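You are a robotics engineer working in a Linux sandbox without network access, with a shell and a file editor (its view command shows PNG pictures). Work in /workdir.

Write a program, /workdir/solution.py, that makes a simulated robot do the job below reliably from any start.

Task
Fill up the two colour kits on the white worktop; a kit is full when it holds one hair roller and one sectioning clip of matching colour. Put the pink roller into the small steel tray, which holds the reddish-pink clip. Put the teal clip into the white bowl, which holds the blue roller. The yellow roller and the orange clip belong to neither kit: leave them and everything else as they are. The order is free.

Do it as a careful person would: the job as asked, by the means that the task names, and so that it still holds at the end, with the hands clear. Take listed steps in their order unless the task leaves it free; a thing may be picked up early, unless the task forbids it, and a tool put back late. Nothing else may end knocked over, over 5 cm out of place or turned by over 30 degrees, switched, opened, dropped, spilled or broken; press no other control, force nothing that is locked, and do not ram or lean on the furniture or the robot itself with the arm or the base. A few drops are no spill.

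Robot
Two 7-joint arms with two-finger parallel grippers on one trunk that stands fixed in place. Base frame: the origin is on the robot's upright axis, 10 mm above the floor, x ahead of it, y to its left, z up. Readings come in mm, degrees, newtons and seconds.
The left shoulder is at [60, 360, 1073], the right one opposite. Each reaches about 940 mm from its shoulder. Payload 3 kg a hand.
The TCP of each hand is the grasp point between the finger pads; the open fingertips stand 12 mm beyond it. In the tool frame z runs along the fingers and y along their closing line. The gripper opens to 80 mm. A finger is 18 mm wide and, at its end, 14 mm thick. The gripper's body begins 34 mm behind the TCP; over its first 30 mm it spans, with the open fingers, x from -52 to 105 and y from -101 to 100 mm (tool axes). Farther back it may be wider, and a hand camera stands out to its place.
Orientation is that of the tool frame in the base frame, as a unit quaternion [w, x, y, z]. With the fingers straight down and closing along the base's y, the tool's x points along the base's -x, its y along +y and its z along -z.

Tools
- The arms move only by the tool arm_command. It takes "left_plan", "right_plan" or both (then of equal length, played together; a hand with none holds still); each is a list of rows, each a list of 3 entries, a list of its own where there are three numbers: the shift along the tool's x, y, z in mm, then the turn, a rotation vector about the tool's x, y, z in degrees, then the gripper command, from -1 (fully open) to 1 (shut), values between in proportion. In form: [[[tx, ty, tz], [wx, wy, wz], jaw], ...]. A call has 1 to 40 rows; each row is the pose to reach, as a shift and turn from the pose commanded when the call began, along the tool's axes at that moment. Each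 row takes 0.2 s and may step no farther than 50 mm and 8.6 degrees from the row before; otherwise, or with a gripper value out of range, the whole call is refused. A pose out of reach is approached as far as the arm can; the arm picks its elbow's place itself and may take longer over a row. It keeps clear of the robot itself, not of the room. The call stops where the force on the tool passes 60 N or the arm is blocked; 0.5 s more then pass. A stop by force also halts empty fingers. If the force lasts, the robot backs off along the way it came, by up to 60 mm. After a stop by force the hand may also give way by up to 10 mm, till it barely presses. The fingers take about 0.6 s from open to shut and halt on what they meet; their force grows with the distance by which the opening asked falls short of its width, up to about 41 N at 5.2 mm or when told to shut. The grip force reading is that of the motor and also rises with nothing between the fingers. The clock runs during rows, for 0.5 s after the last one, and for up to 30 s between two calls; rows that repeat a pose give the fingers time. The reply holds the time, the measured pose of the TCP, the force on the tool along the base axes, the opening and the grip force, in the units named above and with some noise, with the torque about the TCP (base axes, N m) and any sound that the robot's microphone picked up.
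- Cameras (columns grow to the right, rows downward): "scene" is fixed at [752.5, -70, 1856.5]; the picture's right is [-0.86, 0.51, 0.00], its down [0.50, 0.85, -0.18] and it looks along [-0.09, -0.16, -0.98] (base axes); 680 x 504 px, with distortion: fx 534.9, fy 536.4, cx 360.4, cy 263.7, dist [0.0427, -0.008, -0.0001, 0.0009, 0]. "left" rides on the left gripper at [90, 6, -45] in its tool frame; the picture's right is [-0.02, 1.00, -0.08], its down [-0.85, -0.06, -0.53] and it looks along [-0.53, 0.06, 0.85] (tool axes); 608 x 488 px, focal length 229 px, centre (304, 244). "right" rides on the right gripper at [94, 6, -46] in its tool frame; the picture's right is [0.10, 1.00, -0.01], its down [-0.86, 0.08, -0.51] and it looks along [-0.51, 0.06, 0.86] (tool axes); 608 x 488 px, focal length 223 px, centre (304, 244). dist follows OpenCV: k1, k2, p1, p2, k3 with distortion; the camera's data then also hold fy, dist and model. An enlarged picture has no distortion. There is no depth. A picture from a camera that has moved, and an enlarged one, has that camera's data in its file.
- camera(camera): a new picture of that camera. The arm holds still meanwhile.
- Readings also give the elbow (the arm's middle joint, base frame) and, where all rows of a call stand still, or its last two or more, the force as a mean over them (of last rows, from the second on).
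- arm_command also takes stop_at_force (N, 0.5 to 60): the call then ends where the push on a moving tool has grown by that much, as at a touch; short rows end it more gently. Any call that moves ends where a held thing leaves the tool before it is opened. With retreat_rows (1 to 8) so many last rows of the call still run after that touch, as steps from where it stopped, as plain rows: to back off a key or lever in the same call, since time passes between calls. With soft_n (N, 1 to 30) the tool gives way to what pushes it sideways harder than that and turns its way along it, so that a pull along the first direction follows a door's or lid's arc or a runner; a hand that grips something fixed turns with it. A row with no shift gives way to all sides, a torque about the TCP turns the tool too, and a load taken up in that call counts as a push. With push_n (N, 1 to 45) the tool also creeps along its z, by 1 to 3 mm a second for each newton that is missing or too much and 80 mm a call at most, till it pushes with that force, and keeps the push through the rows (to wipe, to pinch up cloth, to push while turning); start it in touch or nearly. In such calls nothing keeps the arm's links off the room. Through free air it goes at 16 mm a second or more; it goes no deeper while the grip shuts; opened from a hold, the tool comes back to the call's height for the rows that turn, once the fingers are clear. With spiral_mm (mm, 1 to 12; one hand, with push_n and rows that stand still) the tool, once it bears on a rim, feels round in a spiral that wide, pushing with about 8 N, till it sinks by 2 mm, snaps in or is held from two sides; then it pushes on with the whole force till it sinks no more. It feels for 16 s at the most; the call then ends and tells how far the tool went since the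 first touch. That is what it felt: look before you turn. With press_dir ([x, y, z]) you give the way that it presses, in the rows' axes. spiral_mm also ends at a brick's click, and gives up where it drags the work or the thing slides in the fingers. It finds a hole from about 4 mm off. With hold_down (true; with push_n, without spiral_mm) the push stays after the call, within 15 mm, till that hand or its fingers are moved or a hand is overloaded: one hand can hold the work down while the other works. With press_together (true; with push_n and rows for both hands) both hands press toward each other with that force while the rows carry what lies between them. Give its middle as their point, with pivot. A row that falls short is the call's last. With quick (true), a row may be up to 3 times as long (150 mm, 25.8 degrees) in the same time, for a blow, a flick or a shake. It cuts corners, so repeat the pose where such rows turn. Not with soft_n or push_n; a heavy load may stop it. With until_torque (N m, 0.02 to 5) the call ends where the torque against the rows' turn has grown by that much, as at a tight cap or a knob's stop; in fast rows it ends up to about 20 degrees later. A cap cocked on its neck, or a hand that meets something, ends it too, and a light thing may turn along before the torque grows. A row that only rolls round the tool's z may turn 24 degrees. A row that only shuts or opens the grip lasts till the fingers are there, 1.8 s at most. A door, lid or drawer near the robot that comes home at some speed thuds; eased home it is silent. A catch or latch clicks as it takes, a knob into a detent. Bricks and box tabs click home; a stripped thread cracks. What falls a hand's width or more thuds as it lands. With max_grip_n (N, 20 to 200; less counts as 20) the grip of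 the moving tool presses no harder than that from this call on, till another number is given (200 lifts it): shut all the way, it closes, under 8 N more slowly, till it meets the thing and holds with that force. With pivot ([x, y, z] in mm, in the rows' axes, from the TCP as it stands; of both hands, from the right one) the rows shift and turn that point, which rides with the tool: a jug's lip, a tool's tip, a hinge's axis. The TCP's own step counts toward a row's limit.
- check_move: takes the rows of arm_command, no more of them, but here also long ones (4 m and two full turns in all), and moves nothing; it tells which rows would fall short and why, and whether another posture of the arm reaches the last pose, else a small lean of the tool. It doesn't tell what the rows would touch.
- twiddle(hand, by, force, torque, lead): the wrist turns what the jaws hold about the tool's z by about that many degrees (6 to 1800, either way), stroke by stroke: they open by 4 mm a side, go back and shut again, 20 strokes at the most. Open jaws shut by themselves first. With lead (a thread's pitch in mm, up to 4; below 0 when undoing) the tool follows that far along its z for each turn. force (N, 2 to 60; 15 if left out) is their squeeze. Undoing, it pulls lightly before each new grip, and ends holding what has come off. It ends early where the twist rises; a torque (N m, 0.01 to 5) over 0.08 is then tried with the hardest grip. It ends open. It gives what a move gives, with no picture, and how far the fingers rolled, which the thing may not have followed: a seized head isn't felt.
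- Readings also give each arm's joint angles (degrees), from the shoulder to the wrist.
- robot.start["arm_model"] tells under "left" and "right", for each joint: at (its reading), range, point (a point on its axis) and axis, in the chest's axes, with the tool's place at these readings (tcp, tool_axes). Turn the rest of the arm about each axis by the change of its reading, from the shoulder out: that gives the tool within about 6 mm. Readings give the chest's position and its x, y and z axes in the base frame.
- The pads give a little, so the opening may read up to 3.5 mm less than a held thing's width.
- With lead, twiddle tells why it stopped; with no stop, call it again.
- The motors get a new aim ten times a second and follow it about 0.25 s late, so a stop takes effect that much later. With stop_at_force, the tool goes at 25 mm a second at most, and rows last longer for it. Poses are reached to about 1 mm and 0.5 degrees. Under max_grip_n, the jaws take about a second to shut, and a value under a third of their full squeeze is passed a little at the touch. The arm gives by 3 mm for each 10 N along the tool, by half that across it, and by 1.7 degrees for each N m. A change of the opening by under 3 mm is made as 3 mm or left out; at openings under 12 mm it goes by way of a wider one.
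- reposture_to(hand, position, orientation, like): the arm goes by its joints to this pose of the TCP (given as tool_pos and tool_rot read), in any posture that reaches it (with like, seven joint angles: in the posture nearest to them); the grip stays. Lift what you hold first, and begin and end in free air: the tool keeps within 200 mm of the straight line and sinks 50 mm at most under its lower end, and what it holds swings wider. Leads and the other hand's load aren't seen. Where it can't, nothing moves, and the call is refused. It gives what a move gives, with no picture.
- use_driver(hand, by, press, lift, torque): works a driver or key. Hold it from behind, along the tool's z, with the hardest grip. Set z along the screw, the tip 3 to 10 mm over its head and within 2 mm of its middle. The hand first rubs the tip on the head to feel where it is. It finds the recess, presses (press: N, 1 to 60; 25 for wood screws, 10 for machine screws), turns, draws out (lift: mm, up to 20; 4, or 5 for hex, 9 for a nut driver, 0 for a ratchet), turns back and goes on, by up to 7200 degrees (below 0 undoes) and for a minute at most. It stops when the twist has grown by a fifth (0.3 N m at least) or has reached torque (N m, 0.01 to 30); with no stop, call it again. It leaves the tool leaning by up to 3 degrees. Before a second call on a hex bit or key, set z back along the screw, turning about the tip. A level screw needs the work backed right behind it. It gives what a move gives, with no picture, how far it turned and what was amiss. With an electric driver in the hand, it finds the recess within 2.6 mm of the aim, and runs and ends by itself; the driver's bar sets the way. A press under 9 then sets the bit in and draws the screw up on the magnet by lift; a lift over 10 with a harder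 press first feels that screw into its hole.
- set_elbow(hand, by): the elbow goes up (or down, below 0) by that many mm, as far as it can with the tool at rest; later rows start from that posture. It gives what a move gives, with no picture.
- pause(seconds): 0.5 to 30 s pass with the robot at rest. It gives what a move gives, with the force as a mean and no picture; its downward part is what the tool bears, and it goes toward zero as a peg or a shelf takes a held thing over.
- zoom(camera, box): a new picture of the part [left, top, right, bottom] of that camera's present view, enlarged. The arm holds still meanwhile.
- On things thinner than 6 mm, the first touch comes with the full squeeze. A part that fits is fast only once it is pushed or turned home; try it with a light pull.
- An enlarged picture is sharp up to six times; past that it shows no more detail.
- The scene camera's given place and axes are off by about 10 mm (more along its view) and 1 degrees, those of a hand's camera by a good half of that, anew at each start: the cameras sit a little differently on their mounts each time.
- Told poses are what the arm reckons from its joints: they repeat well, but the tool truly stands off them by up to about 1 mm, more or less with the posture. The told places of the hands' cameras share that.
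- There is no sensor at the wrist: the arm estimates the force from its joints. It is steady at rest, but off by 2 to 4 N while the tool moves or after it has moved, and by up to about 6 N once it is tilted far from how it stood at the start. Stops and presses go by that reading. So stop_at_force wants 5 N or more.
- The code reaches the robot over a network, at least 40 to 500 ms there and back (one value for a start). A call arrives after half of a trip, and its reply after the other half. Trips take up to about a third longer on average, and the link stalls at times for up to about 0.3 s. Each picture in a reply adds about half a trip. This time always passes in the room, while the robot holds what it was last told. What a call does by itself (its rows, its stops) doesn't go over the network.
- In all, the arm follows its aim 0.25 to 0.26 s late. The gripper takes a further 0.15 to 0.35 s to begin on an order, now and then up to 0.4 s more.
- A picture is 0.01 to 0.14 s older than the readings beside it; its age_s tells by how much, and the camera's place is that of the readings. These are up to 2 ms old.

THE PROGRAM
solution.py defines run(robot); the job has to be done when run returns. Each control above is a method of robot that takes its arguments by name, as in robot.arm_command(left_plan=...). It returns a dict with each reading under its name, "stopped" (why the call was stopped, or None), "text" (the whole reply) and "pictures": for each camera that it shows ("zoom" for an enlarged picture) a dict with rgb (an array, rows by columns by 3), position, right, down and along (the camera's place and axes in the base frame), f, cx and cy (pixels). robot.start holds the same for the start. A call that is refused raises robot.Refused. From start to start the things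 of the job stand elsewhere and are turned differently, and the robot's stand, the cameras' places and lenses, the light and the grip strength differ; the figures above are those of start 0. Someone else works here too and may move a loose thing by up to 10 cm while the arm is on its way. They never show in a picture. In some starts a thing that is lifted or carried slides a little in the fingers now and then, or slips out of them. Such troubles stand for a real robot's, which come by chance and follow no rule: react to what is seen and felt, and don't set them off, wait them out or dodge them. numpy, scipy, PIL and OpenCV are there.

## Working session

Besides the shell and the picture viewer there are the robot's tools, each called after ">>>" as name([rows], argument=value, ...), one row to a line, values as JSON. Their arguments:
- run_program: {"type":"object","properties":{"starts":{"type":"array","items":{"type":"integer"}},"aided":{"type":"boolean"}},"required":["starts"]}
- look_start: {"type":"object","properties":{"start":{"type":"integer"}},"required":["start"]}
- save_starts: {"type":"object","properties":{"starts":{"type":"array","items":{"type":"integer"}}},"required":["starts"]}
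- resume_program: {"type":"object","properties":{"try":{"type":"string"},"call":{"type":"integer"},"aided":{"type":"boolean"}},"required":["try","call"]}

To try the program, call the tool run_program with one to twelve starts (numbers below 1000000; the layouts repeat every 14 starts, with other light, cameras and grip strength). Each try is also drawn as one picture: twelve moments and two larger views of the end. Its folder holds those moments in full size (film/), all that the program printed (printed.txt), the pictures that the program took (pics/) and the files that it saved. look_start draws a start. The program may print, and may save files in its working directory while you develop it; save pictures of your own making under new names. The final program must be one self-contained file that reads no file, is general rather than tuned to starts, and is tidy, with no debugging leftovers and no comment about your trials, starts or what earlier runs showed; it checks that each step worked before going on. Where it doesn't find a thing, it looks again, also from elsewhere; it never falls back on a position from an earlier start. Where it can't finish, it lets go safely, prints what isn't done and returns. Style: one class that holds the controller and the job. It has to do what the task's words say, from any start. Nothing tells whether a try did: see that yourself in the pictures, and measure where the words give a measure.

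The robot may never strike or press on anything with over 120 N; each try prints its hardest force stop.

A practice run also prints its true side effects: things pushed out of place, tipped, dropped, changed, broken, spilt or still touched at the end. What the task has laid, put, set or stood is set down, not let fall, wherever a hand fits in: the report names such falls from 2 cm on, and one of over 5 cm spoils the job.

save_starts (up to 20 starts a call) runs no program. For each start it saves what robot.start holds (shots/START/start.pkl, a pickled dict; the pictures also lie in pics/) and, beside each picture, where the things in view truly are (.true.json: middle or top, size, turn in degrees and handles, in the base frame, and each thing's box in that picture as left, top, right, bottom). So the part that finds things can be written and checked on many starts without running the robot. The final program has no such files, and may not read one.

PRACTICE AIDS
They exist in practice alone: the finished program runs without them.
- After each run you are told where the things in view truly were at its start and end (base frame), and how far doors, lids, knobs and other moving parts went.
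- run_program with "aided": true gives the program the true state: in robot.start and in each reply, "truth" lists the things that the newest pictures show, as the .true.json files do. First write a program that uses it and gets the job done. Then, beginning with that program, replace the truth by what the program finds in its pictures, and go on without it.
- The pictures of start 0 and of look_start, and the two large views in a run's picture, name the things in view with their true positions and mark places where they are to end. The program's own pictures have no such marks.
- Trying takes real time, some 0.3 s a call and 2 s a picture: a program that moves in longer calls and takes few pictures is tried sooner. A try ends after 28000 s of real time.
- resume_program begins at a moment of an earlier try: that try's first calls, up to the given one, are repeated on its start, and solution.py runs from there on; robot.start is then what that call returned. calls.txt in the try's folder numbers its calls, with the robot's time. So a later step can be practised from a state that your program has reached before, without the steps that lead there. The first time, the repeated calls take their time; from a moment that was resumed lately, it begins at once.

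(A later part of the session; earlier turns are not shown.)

```bash
cd /workdir && wc -l dev/core.py dev/tail.py && sed -n 1,420p dev/core.py
```

```text
 1071 dev/core.py
   62 dev/tail.py
 1133 total
"""Fill two colour kits: the pink roller goes into the steel tray, the teal clip into the white bowl.

The cameras are first calibrated against each other on the grain of the worktop. Shape models are
then fitted to the pictures, and each grasp is chosen together with its set-down so that the hand
is in reach and clear of everything. Lengths are in mm, angles in degrees, poses are 4 x 4 matrices.
"""
from collections import namedtuple
from functools import lru_cache
from itertools import combinations, product

import cv2
import numpy as np
from scipy.ndimage import map_coordinates
from scipy.optimize import least_squares, minimize
from scipy.spatial.transform import Rotation

View = namedtuple("View", "camera pose focal centre grey hsv seen")
Grid = namedtuple("Grid", "origin step size")
Shape = namedtuple("Shape", "parts skin core shell stances")
Kind = namedtuple("Kind", "shape hue spread heights")
Match = namedtuple("Match", "pose score weight")
Choice = namedtuple("Choice", "cost pose opening")
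Load = namedtuple("Load", "name hand grip width")
Relief = namedtuple("Relief", "grid tight wide")

UP = np.array([0.0, 0.0, 1.0])


# ---------------------------------------------------------------- geometry

def frame(shift=(0, 0, 0), turn=(0, 0, 0)):
    """The pose with this position and this rotation vector."""
    pose = np.eye(4)
    pose[:3, :3] = Rotation.from_rotvec(turn, degrees=True).as_matrix()
    pose[:3, 3] = shift
    return pose


def nudged(pose, shift=(0, 0, 0), turn=(0, 0, 0)):
    """The pose shifted along the base axes and turned about its own origin."""
    return frame(pose[:3, 3] + shift, turn) @ frame(-pose[:3, 3]) @ pose


def carried(poses, points):
    """Points given in one pose, or in each of many, in the parent frame."""
    return points @ np.swapaxes(poses[..., :3, :3], -1, -2) + poses[..., None, :3, 3]


def turn_of(pose):
    return Rotation.from_matrix(pose[:3, :3]).as_rotvec(degrees=True)


def length(vectors):
    return np.linalg.norm(vectors, axis=-1)


def unit(vectors):
    return vectors / np.maximum(length(vectors), 1e-9)[..., None]


def circle(radius, z, count=24):
    angle = np.linspace(0, 2 * np.pi, count, endpoint=False)
    return np.c_[radius * np.cos(angle), radius * np.sin(angle), np.full(count, z)]


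def oblong(x0, x1, y0, y1, z):
    return np.array([[x0, y0, z], [x1, y0, z], [x1, y1, z], [x0, y1, z]], float)


def skin_of(parts, step):
    """Points all over the surface of parts, each a list of cross-sections with matching corners."""
    points = []
    for part in parts:
        sections = [0 * part[0] + part[0].mean(0), *part, 0 * part[-1] + part[-1].mean(0)]
        for first, second in zip(sections, sections[1:]):
            for loop in np.linspace(first, second, int(length(second - first).max() / step) + 2)[1:]:
                for a, b in zip(loop, np.roll(loop, 1, axis=0)):
                    points.extend(np.linspace(a, b, int(length(b - a) / step) + 1, endpoint=False))
    return np.unique(np.round(points, 2), axis=0)


def grid_over(middle, half, step):
    half = np.broadcast_to(half, 2)
    return Grid(np.asarray(middle[:2]) - half, step, tuple(int(2 * h / step) + 1 for h in half))


def cells_of(grid, points):
    """Rows and columns of the cells under the points."""
    cells = np.rint((points[..., :2] - grid.origin) / grid.step).astype(int)
    return np.clip(cells[..., 0], 0, grid.size[0] - 1), np.clip(cells[..., 1], 0, grid.size[1] - 1)


# ---------------------------------------------------------------- the things

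def cylinder_shape(radius, half):
    """A cylinder along its x axis, which may lie or stand."""
    def sections(r, places, count):
        return [circle(r, x, count)[:, [2, 0, 1]] for x in places]

    parts = [sections(radius, (-half, half), 32)]
    core = np.vstack(sections(0.65 * radius, np.linspace(-0.85, 0.85, 5) * half, 6))
    shell = np.vstack(sections(radius + 5, np.linspace(-0.8, 0.8, 4) * half, 8)
                      + sections(0.6 * radius, (-half - 6, half + 6), 6))
    stances = [frame(turn=(0, 90, 0))] + [frame(turn=(0, 0, yaw)) for yaw in range(0, 180, 15)]
    return Shape(parts, skin_of(parts, 2), core, shell, np.array(stances))


def clip_shape():
    """A sectioning clip: its tip toward -x, its two handles toward +x, its hinge along z."""
    def section(x, y0, y1, half):
        return oblong(y0, y1, -half, half, x)[:, [2, 0, 1]]

    parts = [[section(-53.5, -2.6, 2.6, 4.5), section(-38, -4.2, 4.2, 5.5),
              section(-20, -5.5, 5.5, 6.3), section(20, -6.3, 6.3, 6.5)]]
    parts += [[section(20, 3.3 * s, 6.3 * s, 6.5), section(53, 10.5 * s, 13.5 * s, 6)] for s in (-1, 1)]
    core = [(x, 0, z) for x in range(-48, 25, 8) for z in (-2, 2)]
    core += [(x, s * 0.225 * x, 0) for x in (30, 40, 50) for s in (-1, 1)]
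    shell = [(x, s * (11 + max(0.08 * x, 0.17 * x)), 0) for x in range(-50, 51, 10) for s in (-1, 1)]
    shell += [(-60, 0, 0), (50, 0, 0), (58, 0, 0)]
    stances = [frame(turn=(0, 0, yaw)) @ frame(turn=turn) for yaw in range(0, 360, 8)
               for turn in ((0, 0, 0), (0, 18, 0), (0, -18, 0), (90, 0, 0))]
    return Shape(parts, skin_of(parts, 2), np.array(core), np.array(shell), np.array(stances))


def tray_loop(inset, z):
    """The tray's rounded outline, so far inside its outer edge."""
    arc = circle(14 - inset, z, 20)
    corners = ((41, 26, 0), (-41, 26, 0), (-41, -26, 0), (41, -26, 0))
    return np.vstack([np.roll(arc, -5 * k, axis=0)[:6] + corner for k, corner in enumerate(corners)])


ROLLER, CLIP, TRAY, BOWL = "pink roller", "teal clip", "steel tray", "white bowl"
KITS = {ROLLER: (TRAY, "pink clip"), CLIP: (BOWL, "blue roller")}
CLIP_SHAPE = clip_shape()
KINDS = {
    ROLLER: Kind(cylinder_shape(12.7, 31.5), 338, 28, (4, 75)),
    CLIP: Kind(CLIP_SHAPE, 182, 26, (3, 75)),
    "pink clip": Kind(CLIP_SHAPE, 345, 24, (3, 45)),
    "orange clip": Kind(CLIP_SHAPE, 26, 15, (3, 20)),
    "blue roller": Kind(cylinder_shape(16.7, 31.5), 210, 20, (14, 40)),
    "yellow roller": Kind(cylinder_shape(20.7, 31.5), 54, 16, (16, 36)),
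    "bottle cap": Kind(cylinder_shape(17.5, 9), 336, 24, (138, 168)),
}
RIMS = {
    TRAY: [tray_loop(2.4, 19.5)],
    BOWL: [circle(66, 60, 72)],
    "jug": [circle(50, 2, 48), circle(56, 145, 48)],
}
BOWL_PROFILE = ((42, 0), (68, 60), (64, 60), (60, 40), (57, 30), (53, 20), (48, 10), (39, 4))
SKINS = {name: kind.shape.skin for name, kind in KINDS.items()}
SKINS[TRAY] = skin_of([[tray_loop(*ring) for ring in ((6, 0), (0, 20), (2, 20), (9, 6))]], 1.5)
SKINS[BOWL] = SKINS["black bowl"] = skin_of([[circle(*ring, 48) for ring in BOWL_PROFILE]], 2)
SKINS["bottle"] = skin_of([[circle(31, 130), circle(18, 150)]], 2)
SKINS["jug"] = skin_of([[circle(66, 144), circle(66, 146)]], 2)
WORK_MIDDLE, WORK_HALF = (780, 0), (330, 560)
USUAL_WORKTOP = 905


# ---------------------------------------------------------------- pictures

def blurred(image, sigma):
    return cv2.GaussianBlur(image, (0, 0), sigma)


def camera_pose(picture):
    pose = frame(picture["position"])
    pose[:3, :3] = np.c_[picture["right"], picture["down"], picture["along"]]
    return pose


def make_view(camera, picture):
    """A picture with its told pose, its log brightness and its colours balanced on the white things."""
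    rgb = np.asarray(picture["rgb"], np.float32)
    smooth = blurred(rgb, 0.9) + 1
    top = smooth.max(axis=2)
    pale = (top < 245) & (smooth.min(axis=2) > 0.7 * top)
    if pale.any():
        whites = smooth[pale & (top >= np.median(top[pale]))]
        smooth /= np.median(whites / whites.mean(axis=1, keepdims=True), axis=0)
    return View(camera, camera_pose(picture), picture["f"], np.array([picture["cx"], picture["cy"]]) - 0.5,
                np.log(blurred(rgb.mean(axis=2), 0.6) + 8), cv2.cvtColor(smooth, cv2.COLOR_RGB2HSV),
                np.ones(top.shape, np.float32))


def project(view, points):
    local = (points - view.pose[:3, 3]) @ view.pose[:3, :3]
    return local[..., :2] / np.maximum(local[..., 2:], 1) * view.focal + view.centre


def pixel_size(view, point):
    return max((point - view.pose[:3, 3]) @ view.pose[:3, 2], 1) / view.focal


def fill_hull(image, pixels, value):
    hull = cv2.convexHull(np.rint(np.clip(pixels, -20000, 20000) * 8).astype(np.int32))
    cv2.fillConvexPoly(image, hull, value, shift=3)


def masked(view, solids):
    """The view without what lies behind these convex solids or above the horizon."""
    rows, columns = np.indices(view.seen.shape)
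    rays = np.dstack([columns - view.centre[0], rows - view.centre[1], np.full(rows.shape, view.focal)])
    seen = view.seen * (unit(rays) @ view.pose[2, :3] < -0.1)
    for points in solids:
        ahead = points[(points - view.pose[:3, 3]) @ view.pose[:3, 2] > 8]
        if len(ahead) > 2:
            fill_hull(seen, project(view, ahead), 0)
    return view._replace(seen=cv2.erode(seen, np.ones((7, 7), np.uint8), borderValue=0))


def resampled(view, image, corner, across, down, size):
    """The image as it falls on a flat raster in space, given by its corner and its two steps."""
    lens = np.array([[view.focal, 0, view.centre[0]], [0, view.focal, view.centre[1]], [0, 0, 1]])
    warp = lens @ view.pose[:3, :3].T @ np.c_[across, down, corner - view.pose[:3, 3]]
    return cv2.warpPerspective(image, warp, size[::-1], flags=cv2.INTER_LINEAR | cv2.WARP_INVERSE_MAP)


def levelled(view, image, grid, z):
    return resampled(view, image, np.r_[grid.origin, z], (0, grid.step, 0), (grid.step, 0, 0), grid.size)


def colour_mask(view, kind):
    hue, saturation, value = cv2.split(view.hsv)
    near = np.abs((hue - kind.hue + 180) % 360 - 180) < kind.spread
    return (near & (saturation > 0.17) & (saturation * value > 6)).astype(np.float32)


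# ---------------------------------------------------------------- calibration

def grain_pairs(views, z, reach):
    """Patches of the worktop's grain found in two views: both indices and both rays, camera axes."""
    grid, half = grid_over(WORK_MIDDLE, (290, 430), 1), 22
    grains, valid = [], []
    for view in views:
        flat = levelled(view, view.grey, grid, z)
        grain = blurred(flat, 1) - blurred(flat, 3.5)
        grains.append(grain / np.sqrt(blurred(grain * grain, 5) + 0.002 ** 2))
        valid.append(cv2.erode(levelled(view, view.seen, grid, z), np.ones((2 * half + 9,) * 2)) > 0.9)
    edge, pairs = half + reach, []
    spots = list(product(*(range(edge, n - edge, 2 * half) for n in grid.size)))
    for (a, b), (i, j) in product(combinations(range(len(views)), 2), spots):
        if not (valid[a][i, j] and valid[b][i, j]) or np.allclose(views[a].pose, views[b].pose):
            continue
        score = cv2.matchTemplate(grains[b][i - edge:i + edge, j - edge:j + edge],
                                  grains[a][i - half:i + half, j - half:j + half], cv2.TM_CCOEFF_NORMED)
        p, q = np.unravel_index(score.argmax(), score.shape)
        peak = score[p, q]
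        if peak < 0.35 or min(p, q) == 0 or max(p, q) == 2 * reach:
            continue
        fine = [(after - before) / (4 * peak - 2 * after - 2 * before + 1e-9)
                for before, after in (score[[p - 1, p + 1], q], score[p, [q - 1, q + 1]])]
        score[max(p - 3, 0):p + 4, max(q - 3, 0):q + 4] = 0
        if score.max() < 0.65 * peak:
            here = np.r_[grid.origin + (i, j), z]
            there = here + (p + fine[0] - reach, q + fine[1] - reach, 0)
            pairs.append([a, b, *((here - views[a].pose[:3, 3]) @ views[a].pose[:3, :3]),
                          *((there - views[b].pose[:3, 3]) @ views[b].pose[:3, :3])])
    return np.array(pairs).reshape(-1, 8)


def calibrate(views, guess):
    """How each camera really sits on its mount, and the worktop's height; None if the views disagree."""
    spread = np.array([10, 10, 20, 1, 1, 1] + [5, 5, 5, 0.6, 0.6, 0.6] * 2 + [30])

    def unpack(x):
        x = x * spread
        mounts = {camera: frame(x[6 * k:6 * k + 3], x[6 * k + 3:6 * k + 6])
                  for k, camera in enumerate(("scene", "left", "right"))}
        return mounts, guess + x[18]

    def misses(x, pairs):
        mounts, z = unpack(x)
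        poses = np.array([view.pose @ mounts[view.camera] for view in views])
        spots = []
        for index, rays in ((pairs[:, 0], pairs[:, 2:5]), (pairs[:, 1], pairs[:, 5:8])):
            pose = poses[index.astype(int)]
            ray = np.einsum("nij,nj->ni", pose[:, :3, :3], rays)
            spots.append(pose[:, :2, 3] + ray[:, :2] * (z - pose[:, 2, 3:]) / ray[:, 2:])
        return np.r_[(spots[0] - spots[1]).ravel(), x]

    x = np.zeros(len(spread))
    for reach in (50, 7):
        mounts, z = unpack(x)
        pairs = grain_pairs([view._replace(pose=view.pose @ mounts[view.camera]) for view in views], z, reach)
        if len(pairs) < 30:
            return None
        for loss, scale in (("soft_l1", 2), ("cauchy", 0.7)):
            x = least_squares(misses, x, args=(pairs,), loss=loss, f_scale=scale, max_nfev=60).x
    return unpack(x) if np.median(np.abs(misses(x, pairs))) < 1 else None


# ---------------------------------------------------------------- finding things

def close_up(view, mask, point, half):
    """A small view aimed at the point, its colour mask, and the signed distance to the mask's edge."""
    distance = length(point - view.pose[:3, 3])
    along = unit(point - view.pose[:3, 3])
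    across = unit(np.cross(view.pose[:3, 1], along))
    down = np.cross(along, across)
    step = np.clip(0.7 * pixel_size(view, point), 0.4, 0.8)
    middle = int(half / step)
    raster = (point - middle * step * (across + down), step * across, step * down, (2 * middle + 1,) * 2)
    inside = (resampled(view, mask, *raster) > 0.5).astype(np.uint8)
    inside = cv2.morphologyEx(inside, cv2.MORPH_CLOSE, np.ones((2 * int(2 / step) + 1,) * 2, np.uint8))
    for contour in cv2.findContours(inside, cv2.RETR_LIST, cv2.CHAIN_APPROX_SIMPLE)[0]:
        if cv2.contourArea(contour) * step ** 2 < 900:
            cv2.drawContours(inside, [contour], 0, 1, cv2.FILLED)
    gap = cv2.distanceTransform(1 - inside, cv2.DIST_L2, 5) - cv2.distanceTransform(inside, cv2.DIST_L2, 5)
    gap = blurred(np.clip((gap - 0.5 * np.sign(gap)) * step, -30, 30), 1)
    pose = view.pose.copy()
    pose[:3, :3] = np.c_[across, down, along]
    small = view._replace(pose=pose, focal=distance / step, centre=np.full(2, middle),
                          seen=resampled(view, view.seen, *raster))
    return small, inside, gap


def sampled(image, pixels):
    return map_coordinates(image, pixels.T[::-1], order=1, mode="nearest")


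def silhouette(view, shape, pose):
    """The shape's area in the view, the seen points of its outline, and what share of it they are."""
    area = np.zeros(view.seen.shape, np.uint8)
    for part in shape.parts:
        fill_hull(area, project(view, carried(pose, np.vstack(part))), 1)
    pixels = project(view, carried(pose, shape.skin))
    depth = sampled(cv2.distanceTransform(area, cv2.DIST_L2, 3), pixels)
    outer = np.flatnonzero(depth < 1.6)
    outer = outer[np.argsort(depth[outer])]
    outer = outer[np.unique(pixels[outer] // 5 @ (1, 10000), return_index=True)[1]]
    seen = sampled(view.seen, pixels[outer]) > 0.9
    return area, shape.skin[outer[seen]], seen.sum() / max(len(seen), 1)


def fit(kind, views, start, freedom, masks=None):
    """Move a shape from a starting pose till its outline lies on the edge of its colour in the views.

    The columns of freedom are the motions allowed (shift, turn), each as large as is to be expected.
    """
    masks = masks or [colour_mask(view, kind) for view in views]
    half = length(kind.shape.skin).max() + 35
    shots = [close_up(view, mask, start[:3, 3], half) for view, mask in zip(views, masks)
             if unit(start[:3, 3] - view.pose[:3, 3]) @ view.pose[:3, 2] > 0.3]
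    shots = [shot for shot in shots if shot[0].seen.any()]

    def pose_at(x):
        return nudged(start, *np.split(freedom @ x, 2))

    def misses(x, outlines):
        pose = pose_at(x)
        return np.concatenate([x] + [sampled(gap, project(view, carried(pose, outline)))
                                     for (view, _, gap), outline in zip(shots, outlines)])

    x = np.zeros(freedom.shape[1])
    for scale in (3, 1.5, 0.7):
        outlines = [silhouette(view, kind.shape, pose_at(x))[1] for view, _, _ in shots]
        for _ in range(6):
            miss = misses(x, outlines)
            slope = np.array([(misses(x + 0.02 * e, outlines) - miss) / 0.02 for e in np.eye(len(x))])
            weight = 1 / (1 + (miss / scale) ** 2)
            weight[:len(x)] = 1
            x -= np.linalg.solve(slope * weight @ slope.T, slope * weight @ miss)
    pose, total, weight = pose_at(x), 0, 0
    for view, inside, gap in shots:
        area, outline, share = silhouette(view, kind.shape, pose)
        if len(outline):
            cover = (area * view.seen * inside).sum() / max((area * view.seen).sum(), 1)
            total += share * cover * np.mean(np.abs(sampled(gap, project(view, carried(pose, outline)))) < 1.8)
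            weight += share
    return Match(pose, total / max(weight, 0.2), weight)


def find(kind, views, table):
    """Search the worktop for a coloured thing: the views vote on where it is, the best spots are fitted."""
    grid, shape = grid_over(WORK_MIDDLE, WORK_HALF, 3), kind.shape
    levels = table + np.arange(kind.heights[0] - 18, kind.heights[1] + 24, grid.step)
    masks = [colour_mask(view, kind) for view in views]
    layers = [np.dstack([blurred(mask, 1) * view.seen, view.seen]) for view, mask in zip(views, masks)]
    sums = np.array([sum(levelled(view, layer, grid, z) for view, layer in zip(views, layers)) for z in levels])
    votes = (sums[..., 0] / (sums[..., 1] + 0.5)) ** 2
    cells = np.argwhere(votes > 0.15)
    cells = cells[cells.sum(axis=1) % 2 == 0]
    spots = np.c_[grid.origin + cells[:, 1:] * grid.step, levels[cells[:, 0]]]
    spots = spots[(spots[:, 2] >= table + kind.heights[0]) & (spots[:, 2] <= table + kind.heights[1])]

    def vote(offsets):
        points = spots[:, None] + offsets
        level = np.clip(np.rint((points[..., 2] - levels[0]) / grid.step).astype(int), 0, len(levels) - 1)
        return votes[(level, *cells_of(grid, points))].mean(axis=1)

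    spots = spots[np.argsort(2 * vote(circle(36, 0, 12)) - vote(circle(3, 0, 4)))[:3000]]
    scores = np.array([vote(carried(stance, shape.core)) - vote(carried(stance, shape.shell))
                       for stance in shape.stances])
    best = Match(None, 0, 0)
    for _ in range(5):
        if not scores.size or scores.max() < 0.05 or best.score > 0.7:
            break
        stance, spot = np.unravel_index(scores.argmax(), scores.shape)
        match = fit(kind, views, frame(spots[spot]) @ shape.stances[stance], np.diag([4, 4, 3, 8, 8, 8]), masks)
        match = match._replace(score=match.score * match.weight / (match.weight + 0.5))
        best = max(best, match, key=lambda m: m.score)
        alike = shape.stances[:, :3, 0] @ shape.stances[stance, :3, 0] > 0.9
        scores[np.ix_(alike, length(spots - spots[spot]) < 20)] = 0
    return best


def edge_field(views, grid, z):
    """Where the views agree on an edge at height z, as a complex number of twice its normal's angle."""
    total, count = 0, 0
    for view in views:
        flat = levelled(view, view.grey, grid, z)
        seen = cv2.erode(levelled(view, view.seen, grid, z), np.ones((5, 5), np.uint8))
        slope = (cv2.Sobel(flat, -1, 0, 1) + 1j * cv2.Sobel(flat, -1, 1, 0)) / (8 * grid.step)
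        power = np.abs(slope) ** 2
        total = total + seen * slope ** 2 / (0.5 * power + blurred(power, 3 / grid.step) + 0.006 ** 2)
        count = count + seen
    return total / (count + 0.5), count


def rim_points(loop):
```

```bash
cd /workdir && sed -n 420,760p dev/core.py
```

```text
def rim_points(loop):
    """Evenly spaced points of a closed outline, and the factors that pick its edges from an edge field."""
    closed = np.vstack([loop, loop[:1]]) @ (1, 1j, 0)
    way = np.r_[0, np.cumsum(np.abs(np.diff(closed)))]
    points = np.interp(np.linspace(0, way[-1], 160, endpoint=False), way, closed)
    return points, -np.exp(-2j * np.angle(np.roll(points, 1) - np.roll(points, -1)))


def fit_rims(rims, views, start):
    """Slide and turn a vessel on the worktop till its rims lie on edges in the views."""
    grid = grid_over(start[:2, 3], 90, 0.8)
    fields = [(*edge_field(views, grid, start[2, 3] + rim[0, 2]), *rim_points(rim)) for rim in rims]

    def match_at(x):
        pose = nudged(start, (x[0], x[1], 0), (0, 0, x[2]))
        spin, scores, weights = pose[0, 0] + 1j * pose[1, 0], [], []
        for field, count, points, factors in fields:
            cells = (points * spin + (pose[:2, 3] - grid.origin) @ (1, 1j)) / grid.step
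            pixels = np.c_[cells.imag, cells.real]
            scores.append((sampled(field, pixels) * factors / spin ** 2).real)
            weights.append(sampled(count, pixels))
        return Match(pose, np.mean(scores) / max(np.minimum(weights, 1).mean(), 0.2), np.mean(weights))

    x = max(product(range(-3, 4), range(-3, 4), (-3, -1.5, 0, 1.5, 3)), key=lambda x: match_at(x).score)
    simplex = x + 0.7 * np.vstack([np.zeros(3), np.eye(3)])
    return match_at(minimize(lambda x: -match_at(x).score, x, method="Nelder-Mead",
                             options={"initial_simplex": simplex, "xatol": 0.05}).x)


def find_rims(rims, views, table, yaws=(0,), taken=()):
    """Search the worktop for a vessel with these rims, away from the poses that others have taken."""
    grid, half = grid_over(WORK_MIDDLE, WORK_HALF, 2), 36
    scores = np.zeros((len(yaws), *grid.size))
    for rim in rims:
        field = edge_field(views, grid, table + rim[0, 2])[0]
        points, factors = rim_points(rim)
        for score, spin in zip(scores, np.exp(1j * np.radians(yaws))):
            cells = points * spin / grid.step + half * (1 + 1j)
            kernel = np.zeros((2 * half + 1,) * 2, complex)
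            np.add.at(kernel, (np.rint(cells.real).astype(int), np.rint(cells.imag).astype(int)), factors / spin ** 2)
            score += cv2.filter2D(field.real, -1, kernel.real, borderType=cv2.BORDER_CONSTANT)
            score -= cv2.filter2D(field.imag, -1, kernel.imag, borderType=cv2.BORDER_CONSTANT)
    spots = grid.origin + np.moveaxis(np.indices(grid.size), 0, -1) * grid.step
    for pose in taken:
        scores[:, length(spots - pose[:2, 3]) < 95] = 0
    yaw, row, column = np.unravel_index(scores.argmax(), scores.shape)
    return fit_rims(rims, views, frame(np.r_[spots[row, column], table], (0, 0, yaws[yaw])))


def brightness(views, bowl):
    """How much lighter than its surroundings a bowl's inside looks, as a logarithm."""
    contrasts = []
    for view in views:
        inner, outer = (project(view, carried(bowl, ring)) for ring in (circle(50, 60), circle(130, 0)))
        inner, outer = inner[sampled(view.seen, inner) > 0.9], outer[sampled(view.seen, outer) > 0.9]
        if len(inner) and len(outer):
            contrasts.append(np.median(sampled(view.grey, inner)) - np.median(sampled(view.grey, outer)))
    return np.median(contrasts or [0])


def find_all(views, table):
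    """The poses of all the known things that the views show."""
    things = {}
    for name, kind in KINDS.items():
        match = find(kind, views, table)
        if match.score > 0.22:
            things[name] = settled(name, match.pose, table) if name in KITS else match.pose
    if "bottle cap" in things:
        things["bottle"] = frame(np.r_[things["bottle cap"][:2, 3], table])
    tray = find_rims(RIMS[TRAY], views, table, range(0, 180, 4))
    if tray.score > 0.45:
        things[TRAY] = tray.pose
    bowls = []
    for _ in range(2):
        bowl = find_rims(RIMS[BOWL], views, table, taken=bowls)
        bowls.append(bowl.pose)
        if bowl.score > 0.28:
            things.setdefault(BOWL if brightness(views, bowl.pose) > -0.6 else "black bowl", bowl.pose)
    jug = find_rims(RIMS["jug"], views, table, taken=things.values())
    if jug.score > 0.16:
        things["jug"] = jug.pose
    return things


# ---------------------------------------------------------------- the hand

def finger_parts(opening):
    return [[oblong(-w, w, s * opening / 2, s * (opening / 2 + thick), z)
             for w, thick, z in ((9, 14, 12), (10.5, 26, -26), (10.5, 26, -34))] for s in (-1, 1)]


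PALM = [oblong(-20, 20, -101, 101, -34), oblong(-30, 30, -104, 104, -100)]
BACK_BOX = [oblong(-52, -20, -25, 25, z) for z in (-34, -80)]
CAMERA_BOX = [oblong(76, 106, -14, 26, -34), oblong(72, 120, -14, 26, -58), oblong(30, 110, -14, 26, -85)]
WRIST = [circle(90, -105), circle(140, -165)]
BODY_PARTS = [PALM, BACK_BOX, CAMERA_BOX, WRIST]
BODY_SOLIDS = [skin_of([part], 14) for part in BODY_PARTS[:3]] + [skin_of([WRIST], 30)]
BODY_POINTS = np.vstack(BODY_SOLIDS)
JOINT_BALL = np.vstack([circle(65, -75, 8), circle(100, 0, 12), circle(65, 75, 8)])
SIDES = {"right": -1, "left": 1}
DOWN = frame(turn=(0, 180, 0))
OPEN, SHUT = 80, 0
NO_CHOICE = Choice(np.inf, None, None)

# Places of the right hand as x, y, z, lean about x, lean about y, yaw; the left hand mirrors them.
REST = (400, -430, 1180, 11, -16, 35)
LOOKOUTS = ((590, -230, 1170, 0, -12, 10), (620, -90, 1140, 0, 8, -25), (640, -120, 1170, -10, -10, 90),
            (650, -60, 1150, 0, -32, 180), (600, -200, 1130, 0, -28, 135))


def tool_pose(place):
    return frame(place[:3], (place[3], place[4], 0)) @ frame(turn=(0, 0, place[5])) @ DOWN


def mirrored(hand, place):
    flip = -SIDES[hand]
    return tool_pose(np.multiply(place, (1, flip, 1, flip, 1, flip)))


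def way_up(pose):
    """Straight up, as far as that keeps a thing midway between the fingers."""
    return unit(UP - pose[2, 1] * pose[:3, 1])


def over(values, limit):
    return np.maximum(values - limit, 0)


def posture(shoulder, side, poses):
    """For tool poses: the wrist's place, its bend, and how far its roll is from mid-range."""
    along = poses[..., :3, 2]
    wrist = flange = poses[..., :3, 3] - 207 * along
    for _ in range(3):
        reach = wrist - shoulder
        span = length(reach)
        fold = np.arccos(np.clip((393 ** 2 + span ** 2 - 327 ** 2) / (2 * 393 * span), -1, 1))
        pitch = (np.arcsin(reach[..., 2] / span) - fold - np.radians(12))[..., None]
        forearm = unit(reach * (1, 1, 0)) * np.cos(pitch) + UP * np.sin(pitch)
        inline = np.sum(forearm * along, axis=-1)
        back = unit(inline[..., None] * along - forearm)
        wrist = flange + 88 * back
    roll = side * np.arctan2(np.sum(back * poses[..., :3, 1], axis=-1), np.sum(back * poses[..., :3, 0], axis=-1))
    return wrist, np.degrees(np.arccos(np.clip(inline, -1, 1))), np.abs((np.degrees(roll) + 225) % 360 - 180)


def strain(shoulder, side, poses):
    """How awkward each tool pose is for the arm; infinite where it is out of reach."""
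    wrist, bend, roll = posture(shoulder, side, poses)
    span = length(wrist - shoulder)
    lean = np.degrees(np.arccos(np.clip(-poses[..., 2, 2], -1, 1)))
    cost = ((lean / 45) ** 2 + (over(span, 670) / 25) ** 2 + (over(roll, 130) / 20) ** 2
            + (over(25, bend) / 10) ** 2)
    return np.where((lean < 44) & (span > 330) & (span < 704) & (roll < 155) & (bend > 10), cost, np.inf)


# ---------------------------------------------------------------- planning

def relief_of(things, table):
    """Height maps of the things: a tight one for the fingers, a widened one for the hand's body."""
    grid = grid_over(WORK_MIDDLE, np.add(WORK_HALF, 120), 1)
    heights = np.full(grid.size, table, np.float32)
    for name, pose in things.items():
        points = carried(pose, SKINS[name])
        np.maximum.at(heights, cells_of(grid, points), points[:, 2])
    tight = cv2.morphologyEx(heights, cv2.MORPH_CLOSE, np.ones((3, 3), np.uint8))
    tight = cv2.dilate(tight, cv2.getStructuringElement(cv2.MORPH_CROSS, (3, 3)))
    wide = cv2.dilate(tight, cv2.getStructuringElement(cv2.MORPH_ELLIPSE, (13, 13)))
    for _ in range(12):
        wide = np.maximum(wide, cv2.dilate(wide, cv2.getStructuringElement(cv2.MORPH_ELLIPSE, (5, 5))) - 4)
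    return Relief(grid, tight, wide)


def headroom(grid, heights, poses, points):
    """For each pose, the least height of its points over a height map."""
    points = carried(poses, points)
    return (points[..., 2] - heights[cells_of(grid, points)]).min(axis=-1)


@lru_cache(maxsize=None)
def finger_points(opening):
    return skin_of(finger_parts(opening), 4)


def crowding(relief, poses):
    """How near the hand's body comes to anything; infinite where it would touch."""
    room = headroom(relief.grid, relief.wide, poses, BODY_POINTS)
    return np.where(room > 3, 4 * (over(18, room) / 15) ** 2 + over(50, room) / 100, np.inf)


def cheapest(costs, judge, opening):
    """The best of many poses. They are judged in batches, in the order of what they cost so far."""
    order, best = np.argsort(costs), NO_CHOICE
    for first in range(0, np.isfinite(costs).sum(), 40):
        batch = order[first:first + 40]
        if costs[batch[0]] >= best.cost:
            break
        extra, poses = judge(batch)
        k = np.argmin(costs[batch] + extra)
        best = min(best, Choice(costs[batch[k]] + extra[k], poses[k], opening), key=lambda c: c.cost)
    return best


def raised(poses, lifts):
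    poses = poses.copy()
    poses[..., 2, 3] += lifts
    return poses


def grips_on(name):
    """Ways to hold the thing: the tool's pose in the thing's axes, the width held, and a cost."""
    def grip(place, lift, spin, tilt):
        return frame((place, 0, lift), (0, 0, spin)) @ frame(turn=(0, tilt, 0)) @ DOWN

    if name == ROLLER:
        across = [(grip(place, 5, 0, tilt), 26, abs(place) / 100)
                  for place in (-19, 0, 19) for tilt in range(-70, 71, 5) if place * tilt > 0 or abs(tilt) < 45]
        return across + [(grip(0, 4, 90, 0), 63, 6)]
    grips = []
    for place, spin, tilt in product((-32, -16, -4, 7), (0, 180), range(-40, 41, 10)):
        lift = np.dot((12, 9), (np.cos(np.radians(tilt)), abs(np.sin(np.radians(tilt))))) - 5
        grips.append((grip(place, lift, spin, tilt), 12, (place / 20) ** 2))
    return grips


@lru_cache(maxsize=None)
def twins_of(name):
    """Turns that leave the thing nearly the same to the fingers, and what each costs."""
    if name == ROLLER:
        twins = [(frame(turn=(spin, 0, 0)) @ frame(turn=(0, 0, flip)), 0)
                 for spin in range(0, 360, 5) for flip in (0, 180)]
    else:
        twins = [(frame(turn=(face + spin, 0, 0)), (spin / 10) ** 2)
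                 for face in range(0, 360, 90) for spin in range(-15, 16, 5)]
    return tuple(np.array(column) for column in zip(*twins))


def choose_grasp(arm, relief, name, pose, grip, width):
    """The best tool pose for taking the thing with this grip. Closing at a skew turns it straight."""
    twins, twin_costs = twins_of(name)
    best = NO_CHOICE
    for skew in (0, 20, -20, 38, -38, 55, -55):
        opening = round((width + 14) / np.cos(np.radians(skew)) + 18 * abs(np.tan(np.radians(skew))))
        if opening > OPEN or best.cost < abs(skew) / 6:
            break
        tools = nudged(pose, turn=(0, 0, skew)) @ twins @ grip
        slant = np.abs(tools[:, 2, 1])
        costs = np.where(slant < 0.45, strain(*arm, tools) + twin_costs + abs(skew) / 6 + 30 * slant ** 2, np.inf)

        def judge(batch):
            fingers = finger_points(opening)
            lifts = over(1.2, headroom(relief.grid, relief.tight, tools[batch], fingers))
            poses = raised(tools[batch], lifts)
            close = headroom(relief.grid, relief.wide, poses, fingers) < 0
            return np.where(lifts < 5, crowding(relief, poses) + (lifts / 2.5) ** 2 + close, np.inf), poses

        best = min(best, cheapest(costs, judge, opening), key=lambda c: c.cost)
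    return best


def beds_for(name, things, relief):
    """Poses in which the thing may be lowered into its vessel, resting on what is there, and their costs."""
    vessel, skin = things[KITS[name][0]], SKINS[name][::3]
    beds, costs = [], []
    if name == ROLLER:
        for side in (-1, 1):
            lanes = np.array([vessel @ frame((x, side * y, 0)) for x in range(-13, 14, 2) for y in range(24)])
            rests = sum(-headroom(relief.grid, relief.tight, lanes, skin * (1, k, k)) for k in (1, 1.15, 1.3)) / 3
            for slope in range(-35, 36, 5):
                beds.append(lanes[rests.argmin()] @ frame(turn=(0, slope, 0)))
                costs.append(over(rests.min(), 18) / 3)
    else:
        mate = things.get(KITS[name][1], vessel)
        for yaw, slope in product(range(0, 360, 15), (-10, 0, 10, 20)):
            bed = frame(vessel[:3, 3], (0, 0, yaw)) @ frame((-1.5 - 0.15 * slope, 0, 0), (0, slope, 0))
            beds.append(bed)
            costs.append(5 * (bed[:3, 0] @ mate[:3, 0]) ** 4 + ((slope - 7) / 15) ** 2)
    beds = np.array(beds)
    return raised(beds, 1 - headroom(relief.grid, relief.tight, beds, skin)), np.array(costs)


def choose_release(arm, relief, name, beds, grip, width):
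    """The best tool pose for letting the thing go: as low as the opened fingers allow."""
    (beds, bed_costs), (twins, twin_costs) = beds, twins_of(name)
    opening = round(min(max(width + 8, 22), OPEN))
    tools = (beds[:, None] @ (twins @ grip)).reshape(-1, 4, 4)
    heights = np.repeat(beds[:, 2, 3] - beds[:, 2, 3].min(), len(twins))
    costs = (bed_costs[:, None] + twin_costs).ravel() + heights / 5
    upright = tools[:, 2, 2] < -0.7
    tools, costs = tools[upright], costs[upright]

    def judge(batch):
        lifts = over(1.5, headroom(relief.grid, relief.tight, tools[batch], finger_points(opening)))
        lifts = np.maximum(lifts, over(6, headroom(relief.grid, relief.wide, tools[batch], BODY_POINTS)))
        poses = raised(tools[batch], lifts)
        return np.where(lifts < 28, crowding(relief, poses) + lifts / 4 + (over(lifts, 12) / 3) ** 2, np.inf), poses

    return cheapest(costs + strain(*arm, tools), judge, opening)


def settled(name, pose, table):
    """The pose set exactly on the worktop, if the thing seems to lie or stand on it."""
    axis = pose[:3, 0]
    if name == ROLLER:
        aim = np.sign(axis[2]) * UP if abs(axis[2]) > 0.7 else unit(axis * (1, 1, 0))
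    else:
        axis = pose[:3, 2]
        aim = np.sign(axis[2]) * UP
    level = nudged(pose, turn=np.degrees(np.cross(axis, aim)))
    gap = carried(level, SKINS[name])[:, 2].min() - table
    flat = axis @ aim > 0.98 and abs(level[2, 0] - pose[2, 0]) < 0.06
    return raised(level, -gap) if flat and gap < 4 else pose


def pinched(grip):
    """The grip as it is once the closing fingers have pushed the thing straight and to their middle."""
    held = np.linalg.inv(grip)
    axis = held[:3, 0]
    aim = unit(axis * ((0, 1, 0) if abs(axis[1]) > 0.9 else (1, 0, 1)))
    turn = unit(np.cross(axis, aim)) * np.degrees(np.arccos(min(axis @ aim, 1)))
    pinch = held[:3, 3] - (held[:3, 3] @ axis) * axis
    return np.linalg.inv(frame(pinch * (1, 0, 1), turn) @ frame(-pinch) @ held)


def lies_in(name, pose, vessel):
    """Whether the thing's middle is well within its vessel's rim and its foot well below it."""
    local = np.linalg.inv(vessel) @ pose
    foot = carried(local, SKINS[name])[:, 2].min()
    if name == ROLLER:
        return abs(local[0, 3]) < 42 and abs(local[1, 3]) < 30 and foot < 13
    return length(local[:2, 3]) < 45 and foot < 48


# ---------------------------------------------------------------- the robot and the job

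class KitFiller:
    """Drives the robot through the job. A step that goes amiss raises RuntimeError and is tried anew."""

    def __init__(self, robot):
        self.robot = robot
        self.readings = robot.start
        self.lenses = robot.start["pictures"]
```

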